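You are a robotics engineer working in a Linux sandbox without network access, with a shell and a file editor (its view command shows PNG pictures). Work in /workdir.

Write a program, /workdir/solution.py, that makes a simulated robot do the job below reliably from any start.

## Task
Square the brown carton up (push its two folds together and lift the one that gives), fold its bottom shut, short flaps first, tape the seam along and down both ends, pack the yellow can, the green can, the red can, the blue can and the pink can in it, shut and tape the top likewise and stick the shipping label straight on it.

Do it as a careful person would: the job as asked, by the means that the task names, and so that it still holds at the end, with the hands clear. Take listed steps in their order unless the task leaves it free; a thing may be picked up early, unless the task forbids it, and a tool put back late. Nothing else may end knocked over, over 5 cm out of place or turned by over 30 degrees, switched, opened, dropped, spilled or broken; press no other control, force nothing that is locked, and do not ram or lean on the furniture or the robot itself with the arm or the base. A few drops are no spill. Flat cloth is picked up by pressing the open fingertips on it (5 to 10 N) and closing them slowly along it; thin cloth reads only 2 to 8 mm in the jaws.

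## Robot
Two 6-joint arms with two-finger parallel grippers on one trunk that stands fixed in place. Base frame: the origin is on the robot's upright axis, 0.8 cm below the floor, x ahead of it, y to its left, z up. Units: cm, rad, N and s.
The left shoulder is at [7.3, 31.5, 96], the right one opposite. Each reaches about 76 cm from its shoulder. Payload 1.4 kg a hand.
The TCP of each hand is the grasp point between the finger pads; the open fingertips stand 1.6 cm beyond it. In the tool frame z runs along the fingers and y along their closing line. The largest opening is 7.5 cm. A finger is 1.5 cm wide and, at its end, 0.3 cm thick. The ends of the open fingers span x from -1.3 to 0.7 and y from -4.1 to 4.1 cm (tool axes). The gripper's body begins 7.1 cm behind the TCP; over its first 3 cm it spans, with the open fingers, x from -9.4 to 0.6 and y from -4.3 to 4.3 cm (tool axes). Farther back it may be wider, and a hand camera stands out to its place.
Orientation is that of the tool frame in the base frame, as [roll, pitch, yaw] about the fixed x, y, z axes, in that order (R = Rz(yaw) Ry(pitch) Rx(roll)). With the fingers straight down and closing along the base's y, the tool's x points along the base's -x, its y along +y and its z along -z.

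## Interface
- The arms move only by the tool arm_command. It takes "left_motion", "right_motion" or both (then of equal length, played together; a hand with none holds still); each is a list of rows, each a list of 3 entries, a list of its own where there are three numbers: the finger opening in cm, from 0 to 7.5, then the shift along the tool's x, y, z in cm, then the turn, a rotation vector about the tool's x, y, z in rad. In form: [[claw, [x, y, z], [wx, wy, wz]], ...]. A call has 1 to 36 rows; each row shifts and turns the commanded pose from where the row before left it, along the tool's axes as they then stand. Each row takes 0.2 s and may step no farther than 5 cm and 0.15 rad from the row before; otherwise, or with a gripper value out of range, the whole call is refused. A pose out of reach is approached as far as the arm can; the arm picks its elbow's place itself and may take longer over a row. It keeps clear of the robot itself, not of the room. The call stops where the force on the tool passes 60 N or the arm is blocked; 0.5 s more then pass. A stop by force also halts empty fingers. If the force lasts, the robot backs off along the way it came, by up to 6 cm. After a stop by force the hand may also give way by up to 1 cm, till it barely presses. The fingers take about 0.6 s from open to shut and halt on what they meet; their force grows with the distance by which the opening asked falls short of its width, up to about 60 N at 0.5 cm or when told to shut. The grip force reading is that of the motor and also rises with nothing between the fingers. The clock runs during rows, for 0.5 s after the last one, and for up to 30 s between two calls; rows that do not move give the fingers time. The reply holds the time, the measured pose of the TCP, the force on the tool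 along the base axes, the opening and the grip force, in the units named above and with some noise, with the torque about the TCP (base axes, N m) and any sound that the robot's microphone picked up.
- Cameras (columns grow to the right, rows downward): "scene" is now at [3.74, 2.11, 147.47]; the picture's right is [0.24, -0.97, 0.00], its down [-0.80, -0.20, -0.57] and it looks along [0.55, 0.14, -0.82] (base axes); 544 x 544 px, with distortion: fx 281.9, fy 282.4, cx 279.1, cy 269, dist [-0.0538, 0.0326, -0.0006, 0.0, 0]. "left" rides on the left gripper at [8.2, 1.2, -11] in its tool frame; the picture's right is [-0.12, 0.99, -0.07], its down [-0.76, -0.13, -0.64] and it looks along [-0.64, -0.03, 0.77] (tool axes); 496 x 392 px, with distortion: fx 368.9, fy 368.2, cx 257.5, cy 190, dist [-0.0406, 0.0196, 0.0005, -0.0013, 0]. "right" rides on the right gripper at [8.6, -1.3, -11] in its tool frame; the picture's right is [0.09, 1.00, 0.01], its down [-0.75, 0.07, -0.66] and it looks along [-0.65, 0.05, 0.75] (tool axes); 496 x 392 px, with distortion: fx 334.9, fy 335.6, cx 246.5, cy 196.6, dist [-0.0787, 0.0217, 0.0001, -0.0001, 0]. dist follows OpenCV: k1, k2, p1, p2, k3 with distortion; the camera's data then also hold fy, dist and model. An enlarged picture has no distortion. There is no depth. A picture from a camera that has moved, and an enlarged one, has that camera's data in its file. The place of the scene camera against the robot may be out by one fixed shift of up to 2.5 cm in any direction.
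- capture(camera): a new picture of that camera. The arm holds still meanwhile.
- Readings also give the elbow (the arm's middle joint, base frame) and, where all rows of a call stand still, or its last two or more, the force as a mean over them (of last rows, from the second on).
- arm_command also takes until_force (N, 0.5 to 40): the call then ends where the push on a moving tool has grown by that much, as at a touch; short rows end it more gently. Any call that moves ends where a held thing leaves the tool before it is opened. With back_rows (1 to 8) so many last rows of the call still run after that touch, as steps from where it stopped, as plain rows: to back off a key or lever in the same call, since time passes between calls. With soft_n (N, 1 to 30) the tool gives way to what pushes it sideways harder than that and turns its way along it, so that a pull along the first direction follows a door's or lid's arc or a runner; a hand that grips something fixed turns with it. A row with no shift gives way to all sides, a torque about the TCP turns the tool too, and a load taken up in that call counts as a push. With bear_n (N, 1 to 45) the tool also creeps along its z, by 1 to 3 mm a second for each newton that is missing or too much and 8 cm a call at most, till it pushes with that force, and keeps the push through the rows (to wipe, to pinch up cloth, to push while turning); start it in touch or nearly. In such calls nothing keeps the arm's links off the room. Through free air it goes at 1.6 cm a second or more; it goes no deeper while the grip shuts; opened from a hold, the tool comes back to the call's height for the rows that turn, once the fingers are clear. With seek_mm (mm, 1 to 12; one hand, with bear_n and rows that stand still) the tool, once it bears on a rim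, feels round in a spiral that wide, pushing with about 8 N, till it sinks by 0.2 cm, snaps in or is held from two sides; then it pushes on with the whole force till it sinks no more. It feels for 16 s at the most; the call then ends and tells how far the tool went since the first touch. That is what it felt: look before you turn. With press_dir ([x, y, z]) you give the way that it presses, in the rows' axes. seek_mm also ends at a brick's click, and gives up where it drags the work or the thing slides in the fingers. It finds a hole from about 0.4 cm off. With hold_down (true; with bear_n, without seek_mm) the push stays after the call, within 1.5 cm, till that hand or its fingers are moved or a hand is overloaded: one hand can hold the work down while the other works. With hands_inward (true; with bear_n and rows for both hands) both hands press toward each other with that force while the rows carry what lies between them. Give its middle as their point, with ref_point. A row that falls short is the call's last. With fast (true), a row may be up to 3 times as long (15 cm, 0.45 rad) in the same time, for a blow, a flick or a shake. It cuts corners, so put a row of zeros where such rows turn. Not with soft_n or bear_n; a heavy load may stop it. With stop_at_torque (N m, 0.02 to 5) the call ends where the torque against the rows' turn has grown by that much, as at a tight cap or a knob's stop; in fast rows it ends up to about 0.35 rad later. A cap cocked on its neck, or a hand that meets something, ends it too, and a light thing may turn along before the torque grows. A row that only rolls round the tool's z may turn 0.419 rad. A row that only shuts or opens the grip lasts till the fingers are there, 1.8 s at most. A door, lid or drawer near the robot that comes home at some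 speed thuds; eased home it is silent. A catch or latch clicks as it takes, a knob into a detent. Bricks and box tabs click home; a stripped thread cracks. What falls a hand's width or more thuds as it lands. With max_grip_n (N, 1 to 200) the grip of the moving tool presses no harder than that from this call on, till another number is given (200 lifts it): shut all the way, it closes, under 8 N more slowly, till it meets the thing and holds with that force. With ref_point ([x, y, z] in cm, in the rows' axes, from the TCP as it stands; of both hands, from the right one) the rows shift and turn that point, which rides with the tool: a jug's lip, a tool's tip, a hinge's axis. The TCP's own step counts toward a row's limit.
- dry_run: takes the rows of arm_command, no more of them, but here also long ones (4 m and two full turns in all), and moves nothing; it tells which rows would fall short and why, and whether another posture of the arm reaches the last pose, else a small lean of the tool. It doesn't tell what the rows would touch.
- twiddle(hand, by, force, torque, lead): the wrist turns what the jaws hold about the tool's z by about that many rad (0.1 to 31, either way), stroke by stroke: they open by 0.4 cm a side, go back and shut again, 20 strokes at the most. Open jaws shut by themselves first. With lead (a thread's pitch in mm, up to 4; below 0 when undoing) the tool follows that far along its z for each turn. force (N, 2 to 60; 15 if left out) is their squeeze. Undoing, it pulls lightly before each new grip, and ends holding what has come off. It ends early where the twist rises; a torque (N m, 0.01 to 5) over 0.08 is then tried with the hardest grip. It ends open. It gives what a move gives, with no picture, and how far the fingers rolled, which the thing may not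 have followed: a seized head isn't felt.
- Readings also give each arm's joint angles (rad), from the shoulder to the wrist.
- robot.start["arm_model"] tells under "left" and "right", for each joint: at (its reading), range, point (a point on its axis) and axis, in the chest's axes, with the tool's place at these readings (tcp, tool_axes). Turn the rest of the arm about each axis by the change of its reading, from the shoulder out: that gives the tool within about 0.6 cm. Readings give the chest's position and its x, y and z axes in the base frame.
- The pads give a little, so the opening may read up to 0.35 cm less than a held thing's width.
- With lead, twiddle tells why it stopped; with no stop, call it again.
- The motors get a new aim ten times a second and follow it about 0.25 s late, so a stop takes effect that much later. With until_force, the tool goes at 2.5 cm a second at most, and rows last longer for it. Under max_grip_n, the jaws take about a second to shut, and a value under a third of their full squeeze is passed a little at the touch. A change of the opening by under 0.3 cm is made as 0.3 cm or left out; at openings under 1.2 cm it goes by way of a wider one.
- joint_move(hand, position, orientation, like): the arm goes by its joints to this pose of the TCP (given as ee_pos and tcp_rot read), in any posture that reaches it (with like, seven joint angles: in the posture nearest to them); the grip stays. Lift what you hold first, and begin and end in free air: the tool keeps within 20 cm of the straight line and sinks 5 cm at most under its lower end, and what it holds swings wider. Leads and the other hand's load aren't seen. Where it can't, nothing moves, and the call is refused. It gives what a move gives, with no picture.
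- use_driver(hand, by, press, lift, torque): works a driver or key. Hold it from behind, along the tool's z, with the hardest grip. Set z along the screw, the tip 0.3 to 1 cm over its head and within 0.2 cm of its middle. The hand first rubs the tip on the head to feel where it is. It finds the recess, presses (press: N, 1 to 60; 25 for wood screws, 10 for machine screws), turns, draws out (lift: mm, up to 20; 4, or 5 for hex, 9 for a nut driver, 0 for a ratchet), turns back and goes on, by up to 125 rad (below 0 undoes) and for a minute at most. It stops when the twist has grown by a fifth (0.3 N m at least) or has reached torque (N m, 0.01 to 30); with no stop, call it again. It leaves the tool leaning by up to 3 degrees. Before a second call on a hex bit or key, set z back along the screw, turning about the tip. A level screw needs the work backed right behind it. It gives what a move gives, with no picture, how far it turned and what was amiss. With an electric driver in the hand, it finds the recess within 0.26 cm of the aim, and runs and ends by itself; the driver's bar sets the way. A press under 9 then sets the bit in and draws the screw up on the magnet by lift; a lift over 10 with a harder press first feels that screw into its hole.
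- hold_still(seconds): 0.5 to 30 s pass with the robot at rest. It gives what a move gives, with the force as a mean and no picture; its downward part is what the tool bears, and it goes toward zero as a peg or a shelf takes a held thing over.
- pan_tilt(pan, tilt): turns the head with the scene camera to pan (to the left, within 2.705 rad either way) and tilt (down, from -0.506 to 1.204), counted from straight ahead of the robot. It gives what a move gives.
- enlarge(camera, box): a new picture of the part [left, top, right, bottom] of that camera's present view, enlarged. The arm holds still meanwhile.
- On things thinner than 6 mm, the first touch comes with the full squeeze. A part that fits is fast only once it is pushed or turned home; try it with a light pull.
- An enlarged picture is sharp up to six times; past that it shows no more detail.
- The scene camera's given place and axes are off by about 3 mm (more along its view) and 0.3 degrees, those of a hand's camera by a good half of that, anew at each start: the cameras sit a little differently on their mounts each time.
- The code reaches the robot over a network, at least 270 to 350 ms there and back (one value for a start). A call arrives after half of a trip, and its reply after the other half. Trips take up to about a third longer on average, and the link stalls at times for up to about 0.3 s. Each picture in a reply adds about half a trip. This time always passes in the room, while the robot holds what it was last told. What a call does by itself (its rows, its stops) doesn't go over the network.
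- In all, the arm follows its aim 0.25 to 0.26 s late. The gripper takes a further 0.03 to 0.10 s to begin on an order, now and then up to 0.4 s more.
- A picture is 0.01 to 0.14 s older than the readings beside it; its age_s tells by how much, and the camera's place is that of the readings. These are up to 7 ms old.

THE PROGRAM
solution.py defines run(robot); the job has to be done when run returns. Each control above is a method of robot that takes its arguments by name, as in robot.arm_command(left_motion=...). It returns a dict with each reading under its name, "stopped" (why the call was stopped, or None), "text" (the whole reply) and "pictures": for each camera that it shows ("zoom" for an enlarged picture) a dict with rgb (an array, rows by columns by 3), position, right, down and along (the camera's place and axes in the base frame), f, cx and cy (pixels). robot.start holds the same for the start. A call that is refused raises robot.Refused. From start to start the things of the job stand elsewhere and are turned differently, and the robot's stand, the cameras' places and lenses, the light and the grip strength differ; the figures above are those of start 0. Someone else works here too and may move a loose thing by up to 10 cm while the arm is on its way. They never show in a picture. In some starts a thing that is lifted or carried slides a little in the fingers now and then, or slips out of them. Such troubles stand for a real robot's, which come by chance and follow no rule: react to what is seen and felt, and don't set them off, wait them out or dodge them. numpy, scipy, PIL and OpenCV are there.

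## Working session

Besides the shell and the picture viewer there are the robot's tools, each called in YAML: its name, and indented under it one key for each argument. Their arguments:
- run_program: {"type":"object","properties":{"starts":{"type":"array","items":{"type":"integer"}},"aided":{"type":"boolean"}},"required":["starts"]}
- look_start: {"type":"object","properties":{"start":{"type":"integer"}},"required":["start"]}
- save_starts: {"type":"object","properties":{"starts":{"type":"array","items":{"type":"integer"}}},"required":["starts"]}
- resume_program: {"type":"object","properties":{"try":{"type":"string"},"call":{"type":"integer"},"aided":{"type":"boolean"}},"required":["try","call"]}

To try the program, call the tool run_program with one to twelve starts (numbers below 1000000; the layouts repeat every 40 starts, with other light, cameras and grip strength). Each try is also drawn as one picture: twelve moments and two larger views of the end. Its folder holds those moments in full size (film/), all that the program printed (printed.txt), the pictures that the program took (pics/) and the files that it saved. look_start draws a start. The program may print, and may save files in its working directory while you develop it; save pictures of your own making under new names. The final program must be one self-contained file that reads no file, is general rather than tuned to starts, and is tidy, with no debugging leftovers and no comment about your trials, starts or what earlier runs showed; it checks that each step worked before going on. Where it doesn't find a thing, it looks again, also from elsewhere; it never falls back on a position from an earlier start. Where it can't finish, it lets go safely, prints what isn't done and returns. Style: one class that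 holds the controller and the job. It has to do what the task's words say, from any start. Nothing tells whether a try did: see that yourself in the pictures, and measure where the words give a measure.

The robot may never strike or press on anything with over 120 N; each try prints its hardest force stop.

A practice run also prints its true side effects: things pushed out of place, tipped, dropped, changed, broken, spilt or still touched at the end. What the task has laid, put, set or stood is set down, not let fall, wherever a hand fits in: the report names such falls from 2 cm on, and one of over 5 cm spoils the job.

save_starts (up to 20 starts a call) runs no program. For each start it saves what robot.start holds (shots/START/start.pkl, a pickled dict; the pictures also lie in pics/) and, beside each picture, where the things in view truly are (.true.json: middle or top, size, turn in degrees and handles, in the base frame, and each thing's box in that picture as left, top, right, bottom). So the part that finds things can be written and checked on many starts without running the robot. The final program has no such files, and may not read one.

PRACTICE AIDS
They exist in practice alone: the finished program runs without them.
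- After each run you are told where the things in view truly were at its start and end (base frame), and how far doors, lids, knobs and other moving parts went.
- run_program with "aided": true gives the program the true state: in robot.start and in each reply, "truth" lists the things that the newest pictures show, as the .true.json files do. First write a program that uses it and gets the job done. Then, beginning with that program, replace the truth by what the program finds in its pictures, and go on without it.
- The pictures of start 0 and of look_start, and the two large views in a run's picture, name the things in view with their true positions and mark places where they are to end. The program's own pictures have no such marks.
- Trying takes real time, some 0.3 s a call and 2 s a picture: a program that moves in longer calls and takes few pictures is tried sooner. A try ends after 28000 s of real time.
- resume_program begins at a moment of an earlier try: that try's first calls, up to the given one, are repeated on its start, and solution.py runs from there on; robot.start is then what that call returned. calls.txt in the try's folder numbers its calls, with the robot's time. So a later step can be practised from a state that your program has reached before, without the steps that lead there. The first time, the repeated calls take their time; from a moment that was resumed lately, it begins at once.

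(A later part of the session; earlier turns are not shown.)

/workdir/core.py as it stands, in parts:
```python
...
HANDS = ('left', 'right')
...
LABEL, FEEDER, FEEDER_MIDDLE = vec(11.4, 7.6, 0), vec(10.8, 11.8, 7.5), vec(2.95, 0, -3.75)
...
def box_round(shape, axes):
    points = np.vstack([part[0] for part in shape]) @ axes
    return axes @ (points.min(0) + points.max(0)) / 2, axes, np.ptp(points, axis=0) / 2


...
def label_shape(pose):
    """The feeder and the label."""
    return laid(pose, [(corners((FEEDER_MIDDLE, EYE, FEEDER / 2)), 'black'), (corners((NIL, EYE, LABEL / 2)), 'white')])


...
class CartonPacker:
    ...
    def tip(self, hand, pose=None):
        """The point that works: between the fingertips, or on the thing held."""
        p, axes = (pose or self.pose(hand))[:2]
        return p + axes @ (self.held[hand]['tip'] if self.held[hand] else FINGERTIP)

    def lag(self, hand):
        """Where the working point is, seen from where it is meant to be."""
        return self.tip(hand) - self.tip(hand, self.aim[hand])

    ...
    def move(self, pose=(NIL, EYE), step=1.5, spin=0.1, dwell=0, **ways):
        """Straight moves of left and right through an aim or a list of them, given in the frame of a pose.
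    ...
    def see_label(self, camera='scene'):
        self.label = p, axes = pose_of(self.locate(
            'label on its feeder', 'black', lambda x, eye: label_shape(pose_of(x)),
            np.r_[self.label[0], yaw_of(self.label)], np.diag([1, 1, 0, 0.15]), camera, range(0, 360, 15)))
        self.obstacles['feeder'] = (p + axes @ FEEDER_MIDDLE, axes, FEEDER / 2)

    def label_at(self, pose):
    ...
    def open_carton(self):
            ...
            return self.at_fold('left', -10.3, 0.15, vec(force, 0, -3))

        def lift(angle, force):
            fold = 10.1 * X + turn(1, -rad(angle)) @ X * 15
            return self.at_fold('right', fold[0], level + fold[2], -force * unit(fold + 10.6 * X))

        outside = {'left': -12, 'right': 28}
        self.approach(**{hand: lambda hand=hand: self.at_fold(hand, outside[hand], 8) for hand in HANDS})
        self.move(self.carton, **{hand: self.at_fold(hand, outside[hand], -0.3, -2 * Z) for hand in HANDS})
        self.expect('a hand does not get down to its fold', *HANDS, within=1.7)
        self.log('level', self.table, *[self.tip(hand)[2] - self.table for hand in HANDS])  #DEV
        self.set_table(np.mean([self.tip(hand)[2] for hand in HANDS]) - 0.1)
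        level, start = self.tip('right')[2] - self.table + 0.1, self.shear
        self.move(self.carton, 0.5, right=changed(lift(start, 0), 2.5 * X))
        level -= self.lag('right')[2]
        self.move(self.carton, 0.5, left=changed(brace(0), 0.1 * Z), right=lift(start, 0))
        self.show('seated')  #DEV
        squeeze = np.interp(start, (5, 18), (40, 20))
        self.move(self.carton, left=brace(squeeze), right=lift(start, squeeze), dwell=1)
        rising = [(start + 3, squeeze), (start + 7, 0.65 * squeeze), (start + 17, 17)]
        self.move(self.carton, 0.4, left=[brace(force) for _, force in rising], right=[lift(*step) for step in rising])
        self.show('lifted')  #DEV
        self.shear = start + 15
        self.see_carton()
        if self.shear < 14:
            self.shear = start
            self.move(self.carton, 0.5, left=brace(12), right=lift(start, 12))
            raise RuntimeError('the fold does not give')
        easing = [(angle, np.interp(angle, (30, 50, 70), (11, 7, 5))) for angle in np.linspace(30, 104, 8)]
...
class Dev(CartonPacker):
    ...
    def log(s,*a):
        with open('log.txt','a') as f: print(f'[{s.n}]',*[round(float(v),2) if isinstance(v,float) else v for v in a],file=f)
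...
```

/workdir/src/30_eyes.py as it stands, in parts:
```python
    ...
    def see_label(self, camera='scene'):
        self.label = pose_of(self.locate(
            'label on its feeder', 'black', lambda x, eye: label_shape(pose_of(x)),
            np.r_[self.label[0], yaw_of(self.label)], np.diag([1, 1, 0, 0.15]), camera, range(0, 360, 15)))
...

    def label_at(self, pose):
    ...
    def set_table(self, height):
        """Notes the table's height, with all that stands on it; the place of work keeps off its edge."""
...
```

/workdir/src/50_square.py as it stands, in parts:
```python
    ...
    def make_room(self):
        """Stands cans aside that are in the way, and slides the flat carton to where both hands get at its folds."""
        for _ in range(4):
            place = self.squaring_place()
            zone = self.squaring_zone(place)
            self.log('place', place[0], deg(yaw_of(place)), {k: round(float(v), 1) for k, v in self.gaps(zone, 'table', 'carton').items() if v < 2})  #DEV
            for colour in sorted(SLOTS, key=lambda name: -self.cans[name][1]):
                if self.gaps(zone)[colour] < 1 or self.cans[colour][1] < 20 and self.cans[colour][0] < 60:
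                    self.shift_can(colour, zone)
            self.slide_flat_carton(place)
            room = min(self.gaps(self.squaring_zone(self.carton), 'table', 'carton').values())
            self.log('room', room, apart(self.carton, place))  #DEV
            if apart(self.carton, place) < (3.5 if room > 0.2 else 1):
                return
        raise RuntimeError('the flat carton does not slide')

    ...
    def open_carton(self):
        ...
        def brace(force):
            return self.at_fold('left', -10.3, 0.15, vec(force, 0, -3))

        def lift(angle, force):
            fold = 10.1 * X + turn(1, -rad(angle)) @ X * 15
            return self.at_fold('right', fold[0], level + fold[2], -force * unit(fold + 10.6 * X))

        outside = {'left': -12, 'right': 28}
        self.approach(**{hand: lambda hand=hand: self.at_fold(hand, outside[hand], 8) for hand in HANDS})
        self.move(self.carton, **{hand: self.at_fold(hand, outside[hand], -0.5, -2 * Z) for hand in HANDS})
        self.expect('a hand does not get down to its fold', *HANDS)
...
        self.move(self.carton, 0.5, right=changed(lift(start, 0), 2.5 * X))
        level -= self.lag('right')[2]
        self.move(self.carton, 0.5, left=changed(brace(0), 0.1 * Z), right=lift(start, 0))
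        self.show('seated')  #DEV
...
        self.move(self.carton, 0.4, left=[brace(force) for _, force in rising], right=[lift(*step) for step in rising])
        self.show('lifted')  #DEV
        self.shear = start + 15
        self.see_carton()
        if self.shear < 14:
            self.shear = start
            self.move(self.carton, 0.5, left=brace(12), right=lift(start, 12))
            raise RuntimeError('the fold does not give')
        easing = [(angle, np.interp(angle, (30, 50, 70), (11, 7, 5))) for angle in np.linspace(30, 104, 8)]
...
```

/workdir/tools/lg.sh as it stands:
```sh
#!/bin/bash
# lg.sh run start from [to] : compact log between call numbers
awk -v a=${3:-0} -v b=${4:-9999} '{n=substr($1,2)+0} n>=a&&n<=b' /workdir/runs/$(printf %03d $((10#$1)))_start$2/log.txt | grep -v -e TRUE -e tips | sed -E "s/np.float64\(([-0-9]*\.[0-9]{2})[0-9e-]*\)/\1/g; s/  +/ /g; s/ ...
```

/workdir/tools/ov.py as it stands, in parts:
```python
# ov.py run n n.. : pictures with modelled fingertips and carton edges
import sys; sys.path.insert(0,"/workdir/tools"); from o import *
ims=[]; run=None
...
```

View /tmp/m.jpg

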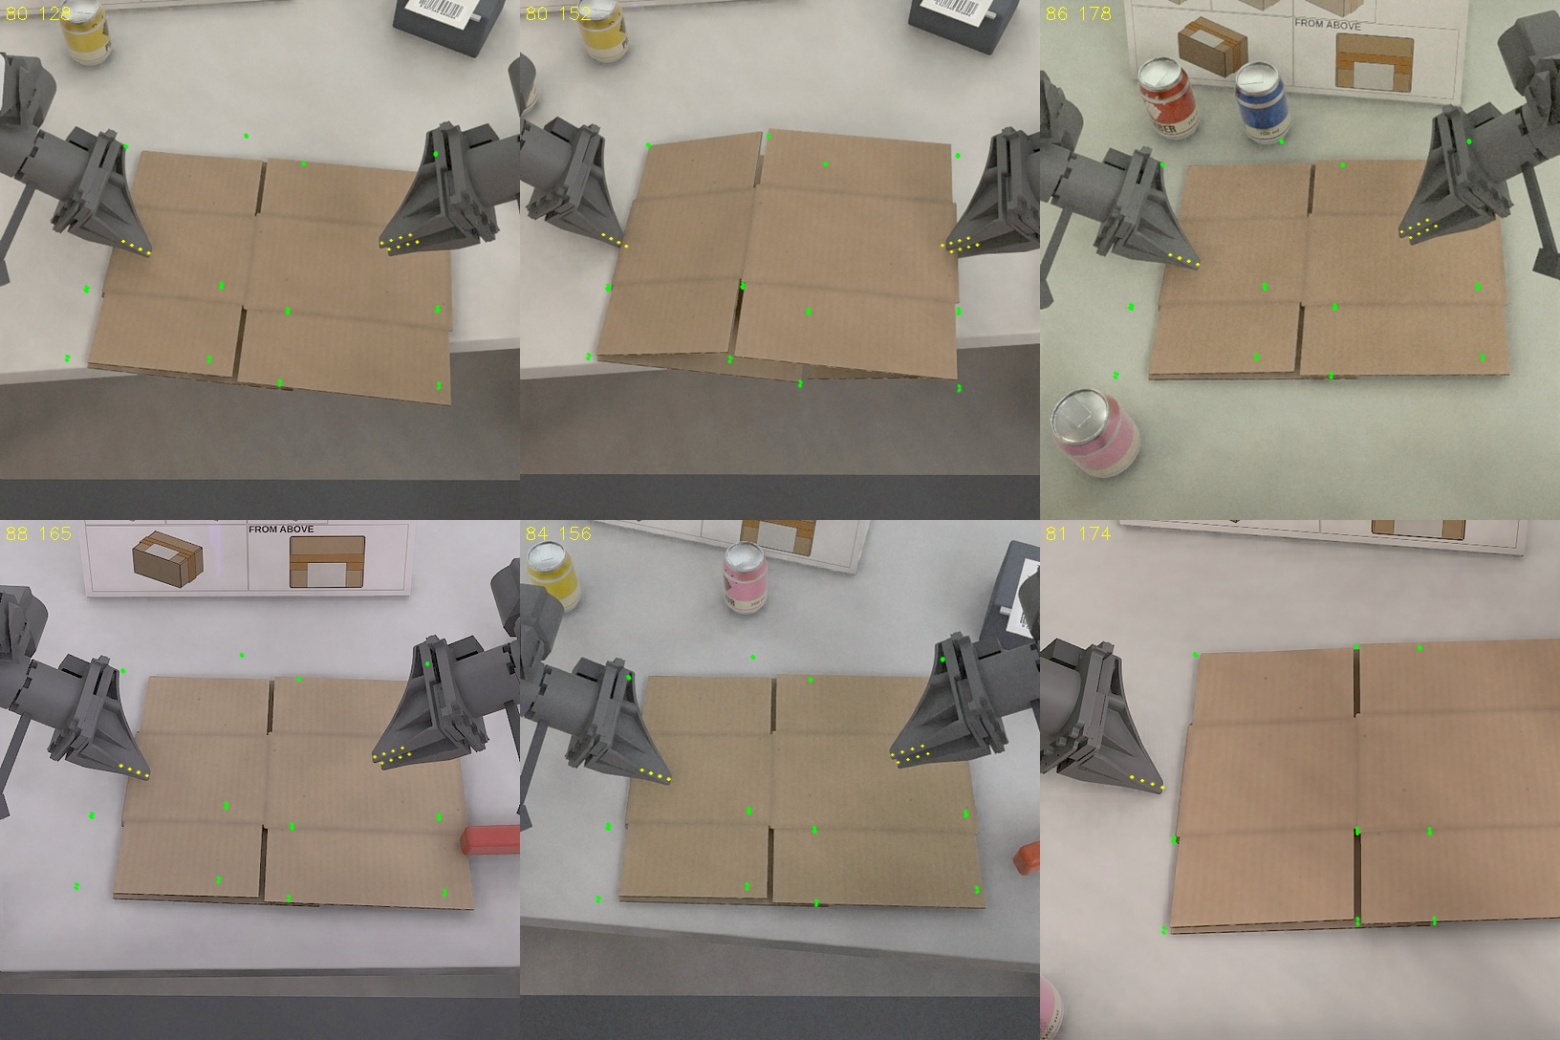

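```bash
cd /workdir && cat > /tmp/e.py <<'E'
import sys; sys.path.insert(0,"/workdir/tools"); from ed import *
sub('50_square.py',"""        self.log('level', self.table, *[self.tip(hand)[2] - self.table for hand in HANDS])  #DEV
        self.set_table(np.mean([self.tip(hand)[2] for hand in HANDS]) - 0.1)
        level, start = self.tip('right')[2] - self.table + 0.1, self.shear
""","""        touched = [self.table - 0.5 + self.lag(hand)[2] for hand in HANDS]
        self.log('level', self.table, *touched)  #DEV
        self.set_table(np.mean(touched))
        level, start = touched[1] - self.table - 0.1, self.shear
""","outside[hand], -0.3, -2 * Z)","outside[hand], -0.5, -2 * Z)","*HANDS, within=1.7)","*HANDS)",
"""        squeeze = np.interp(start, (5, 18), (40, 20))
        self.move(self.carton, left=brace(squeeze), right=lift(start, squeeze), dwell=1)
        rising = [(start + 3, squeeze), (start + 7, 0.65 * squeeze), (start + 17, 17)]
""","""        squeeze = np.interp(start, (5, 18), (35, 20))
        rising = [(start, squeeze), (start + 4, squeeze), (start + 8, 0.8 * squeeze), (start + 17, 17)]
""")
sub('30_eyes.py',"        self.obstacles['feeder'] = (p + axes @ FEEDER_MIDDLE, axes, FEEDER / 2)\n","        self.obstacles['feeder'] = box_round(label_shape(self.label), self.label[1])\n","self.label = p, axes = pose_of","self.label = pose_of")
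E
python3 /tmp/e.py; for s in 80 83 85 86 88 89; do echo == $s; W=140 tools/lg.sh 087 $s | sed -n '/CP true_carton_up/,$p' | sed '/TROUBLE\|CP tape_bottom/q' | sed 's/does not//; s/see carton//' ; done
```

```text
== 80
[168] CP true_carton_up t 296.6
[171]  [38.6 -1.2 93.6 -73 55 -0 0 -3 4] 0.95 T bb3 lw57 rt1
[179]  [38.8 0 93.6 -88 87 1 1 -2 5] 0.96 T bb2 lw87 rt1
[179] CP shut_bottom t 319.9
[182]  [38.8 -0.1 93.6 -88 87 0 -0 -2 4] 0.93 T bb2 lw87
[192]  [39.1 0.3 93.6 -89 86 2 -0 -4 2] 0.97 T bb-2 fb-1 lw84 rt1
[193] expect a short flap  fold [0.1 -0.3 -0] [-0.1 0.5 0]
[196]  [39.1 0.2 93.6 -89 86 65 65 -5 1] 0.92 T bb-2 fb-2 lb49 lw87 rb49 rt1
[197] expect a short flap  go down [0.1 -0.2 -0] [-0.1 0.1 -0.3]
[199]  [38.9 0.1 93.6 -89 86 95 95 -4 0] 0.96 T bb-2 fb-2 lb76 lw87 rb81 rt1
[200] expect a short flap  go down [-0.1 -0.1 -0] [-0.2 0.2 -0]
[202]  [38.9 0 93.6 -90 87 95 95 -4 -0] 0.96 T bb-2 fb-2 lb86 lw87 rb92 rt1
[202] CP shorts t 378.0
[205]  [38.9 0.1 93.6 -90 88 95 102 -4 0] 0.86 T bb-2 fb-2 lb86 lw87 rb92
[211]  [40.9 -1 93.6 -16 87 89 92 -2 2] 0.82 T bb-2 lb86 lw87 rb92
[214]  [40.8 -1 93.6 -15 86 88 91 -1 -2] 0.93 T bb-2 lb86 lw87 rb92
[216] expect the right long flap  fold [-1 -1.9 1.2]
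[217] TROUBLE the right long flap  fold
== 83
[145] CP true_carton_up t 266.0
[148]  [38.5 -1.4 93 -73 59 0 -0 -3 6] 0.93 T bb3 lw59 rt1
[156]  [39 -0.1 93 -91 90 1 1 -4 6] 0.94 T bb3 lw90 rt1
[156] CP shut_bottom t 290.5
[159]  [39 -0.2 93 -90 89 0 0 -4 5] 0.91 T bb3 bt2 lw90
[169]  [39.4 0 93 -90 88 1 1 -4 0] 0.94 T bb-2 fb-1 lt-1 lw88
[170] expect a short flap  fold [-0.1 -0.4 -0.1] [0.3 0.5 -0]
[173]  [39.5 0.1 93 -91 88 65 65 -5 1] 0.91 T bb-2 fb-2 lb49 lw87 rb50 rt1
[174] expect a short flap  go down [0.1 -0.1 -0.3] [0.1 -0.1 -0.3]
[176]  [39.5 -0.1 93 -91 88 95 98 -5 1] 0.96 T bb-2 fb-2 lb80 lw87 rb81 rt1
[177] expect a short flap  go down [-0.1 -0.1 0] [-0.1 0.1 0.2]
[179]  [39.5 -0.1 93 -91 87 95 95 -4 0] 0.96 T bb-2 fb-2 lb99 lw87 rb100 rt1
[179] CP shorts t 349.9
[182]  [39.5 0 93 -91 87 95 94 -4 0] 0.87 T bb-2 fb-2 lb99 lw87 rb100
[188]  [41 -1 93 -15 86 97 95 -3 1] 0.79 T bb-2 lb94 lt-1 lw87 rb95
[191]  [41 -1 93 -15 86 97 95 -3 0] 0.94 T bb-2 lb94 lw87 rb95
[193] expect the right long flap  fold [0.3 0.4 3.5]
[194] TROUBLE the right long flap  fold
== 85
[162] CP true_carton_up t 291.2
[165]  [38.5 -1.4 91.9 -73 57 -1 2 -3 3] 0.93 T bb3 lw59 rt1
[173]  [38.9 0 91.9 -88 88 0 1 -4 5] 0.94 T bb3 lw89 rt1
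[173] CP shut_bottom t 314.5
[176]  [38.7 -0.1 91.9 -89 88 -0 0 -2 4] 0.91 T bb3 ft1 lw89
[186]  [39.1 -0.1 91.9 -90 87 2 0 -4 -0] 0.95 T bb-1 fb-1 lw86
[187] expect a short flap  fold [0 -0.1 -0.3] [0.1 0.6 -0.5]
[190]  [39.1 0.3 91.9 -90 88 52 65 -3 -1] 0.9 T bb-2 fb-2 lb52 lw87 rb52 rt1
[191] expect a short flap  go down [0.2 -0 -0.1] [-0.1 -0.1 0.1]
[193]  [39.1 0.3 91.9 -91 88 95 95 -3 -1] 0.96 T bb-2 fb-2 lb79 lw87 rb92 rt1
[194] expect a short flap  go down [0 0 0.2] [-0.2 0.1 0.2]
[196]  [39.1 0.3 91.9 -91 87 95 103 -3 -2] 0.96 T bb-2 fb-2 lb100 lw87 rb100 rt1
[196] CP shorts t 372.7
[199]  [39.1 0.3 91.9 -90 87 95 95 -3 -3] 0.85 T bb-2 fb-2 lb100 lw87 rb100
[205]  [40.5 -1 91.9 -16 87 97 95 -1 0] 0.78 T bb-2 lb96 lw87 rb97
[208]  [40.5 -1 91.9 -16 87 97 95 0 -2] 0.94 T bb-2 bt1 lb96 lw87 rb97
[210] expect the right long flap  fold [-0.1 0.2 3.5]
[211] TROUBLE the right long flap  fold
== 86
[218] CP true_carton_up t 417.2
[221]  [38.9 -1 93.3 -73 58 -0 0 -3 5] 0.95 T bb4 lw60 rb-1
[229]  [38.7 -0.1 93.3 -90 89 1 1 -5 4] 0.96 T bb3 lw88
[229] CP shut_bottom t 440.6
[232]  [38.7 -0.1 93.3 -89 88 1 -0 -5 6] 0.92 T bb3 bt2 lw88
[242]  [39.1 0.3 93.3 -90 88 3 -1 -6 1] 0.96 T bb-2 fb-1 lw84
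[243] expect a short flap  fold [0.2 -0.8 0.1] [-0 0.8 0.1]
[246]  [39.1 0.4 93.3 -91 88 65 65 -5 -1] 0.91 T bb-2 fb-2 lb49 lw87 rb50
[247] expect a short flap  go down [0.2 -0.2 -0.1] [-0 0.2 0.1]
[249]  [39.2 0.3 93.3 -91 88 95 104 -4 -1] 0.96 T bb-2 fb-2 lb78 lw87 rb79
[250] expect a short flap  go down [0 0 0] [-0.2 0.2 0.4]
[252]  [39.2 0.3 93.3 -91 88 95 97 -3 -1] 0.96 T bb-2 fb-2 lb96 lw87 rb97
[252] CP shorts t 498.6
[255]  [39.2 0.4 93.3 -91 88 95 103 -3 -1] 0.86 T bb-2 fb-2 lb96 lw87 rb97
[261]  [41 -1.1 93.3 -16 87 95 92 -2 0] 0.8 T bb-2 lb93 lw87 rb93
[264]  [41 -1 93.3 -16 87 94 93 -2 -1] 0.94 T bb-2 lb93 lw87 rb93
[266] expect the right long flap  fold [-0 0.1 0.3]
[268]  [41.1 -0.5 93.3 -16 86 91 89 47 1] 0.94 T bb2 fb46 ft1 lb90 lw87 rb90
[270] expect the left long flap  fold [-0.1 -0.6 0.2]
[272]  [41.2 -0.3 93.3 -17 86 90 91 52 44] 0.96 T bb46 bt2 fb52 lb89 lw87 rb89
[272] CP tape_bottom t 547.5
== 88
[213] CP true_carton_up t 411.9
[216]  [39 -1.5 93.6 -72 57 -1 2 -3 4] 0.94 T bb4 lw59 rb-1
[224]  [38.6 0 93.6 -90 89 2 0 -1 3] 0.94 T bb3 lw88
[224] CP shut_bottom t 436.0
[227]  [38.8 -0.2 93.6 -90 89 1 -0 -2 5] 0.9 T bb3 bt1 lw88
[237]  [39.1 0.2 93.6 -91 89 2 0 -3 -0] 0.95 T bb-2 fb-1 lw86
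[238] expect a short flap  fold [1.9 -1.1 3.2] [2.2 -0 4]
[239] TROUBLE a short flap  fold
== 89
[159] CP true_carton_up t 296.4
[162]  [38.3 -1.4 91.9 -73 60 -0 0 -2 4] 0.94 T bb3 lw61 rt1
[170]  [38.8 -0.1 91.9 -89 88 1 1 -3 4] 0.95 T bb3 lw88 rt1
[170] CP shut_bottom t 319.4
[173]  [38.7 -0.1 91.9 -89 88 0 -0 -3 4] 0.92 T bb3 bt1 lw88
[183]  [38.7 0.3 91.9 -89 87 2 0 -3 -1] 0.95 T bb-2 fb-1 lw85 rt1
[184] expect a short flap  fold [-0.1 -0.3 -0.4] [0.1 0.5 -0.2]
[187]  [38.8 0.2 91.9 -90 88 65 63 -3 -2] 0.91 T bb-2 fb-2 lb52 lw87 rb52 rt1
[188] expect a short flap  go down [-0.2 0.3 -0.2] [0.1 -0.2 -0.2]
[190]  [38.8 0.1 91.9 -90 87 95 94 -3 -1] 0.96 T bb-2 fb-2 lb81 lw87 rb92 rt1
[191] expect a short flap  go down [-0.2 0.2 -0.1] [-0.1 0.3 -0.1]
[193]  [38.8 0 91.9 -90 87 95 105 -2 -2] 0.96 T bb-2 fb-2 lb101 lw87 rb102 rt1
[193] CP shorts t 377.7
[196]  [38.8 0 91.9 -90 87 95 103 -3 -2] 0.86 T bb-2 fb-2 lb101 lw87 rb102
[202]  [40.5 -0.7 91.9 -16 86 97 95 -2 -1] 0.79 T bb-2 lb96 lw87 rb97
[205]  [40.5 -0.6 91.9 -15 86 97 93 -5 -2] 0.94 T bb-2 bt1 lb96 lw87 rb97
[207] expect the right long flap  fold [0.3 0.4 0.3]
[209]  [40.5 0.1 91.9 -15 86 93 91 46 1] 0.95 T bb2 fb47 lb93 lw87 rb94
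[211] expect the left long flap  fold [-0.2 0.2 0.2]
[213]  [40.5 0.6 91.9 -17 86 92 91 51 45] 0.97 T bb48 bt2 fb52 ft-1 lb93 lw87 rb94
[213] CP tape_bottom t 426.3
```

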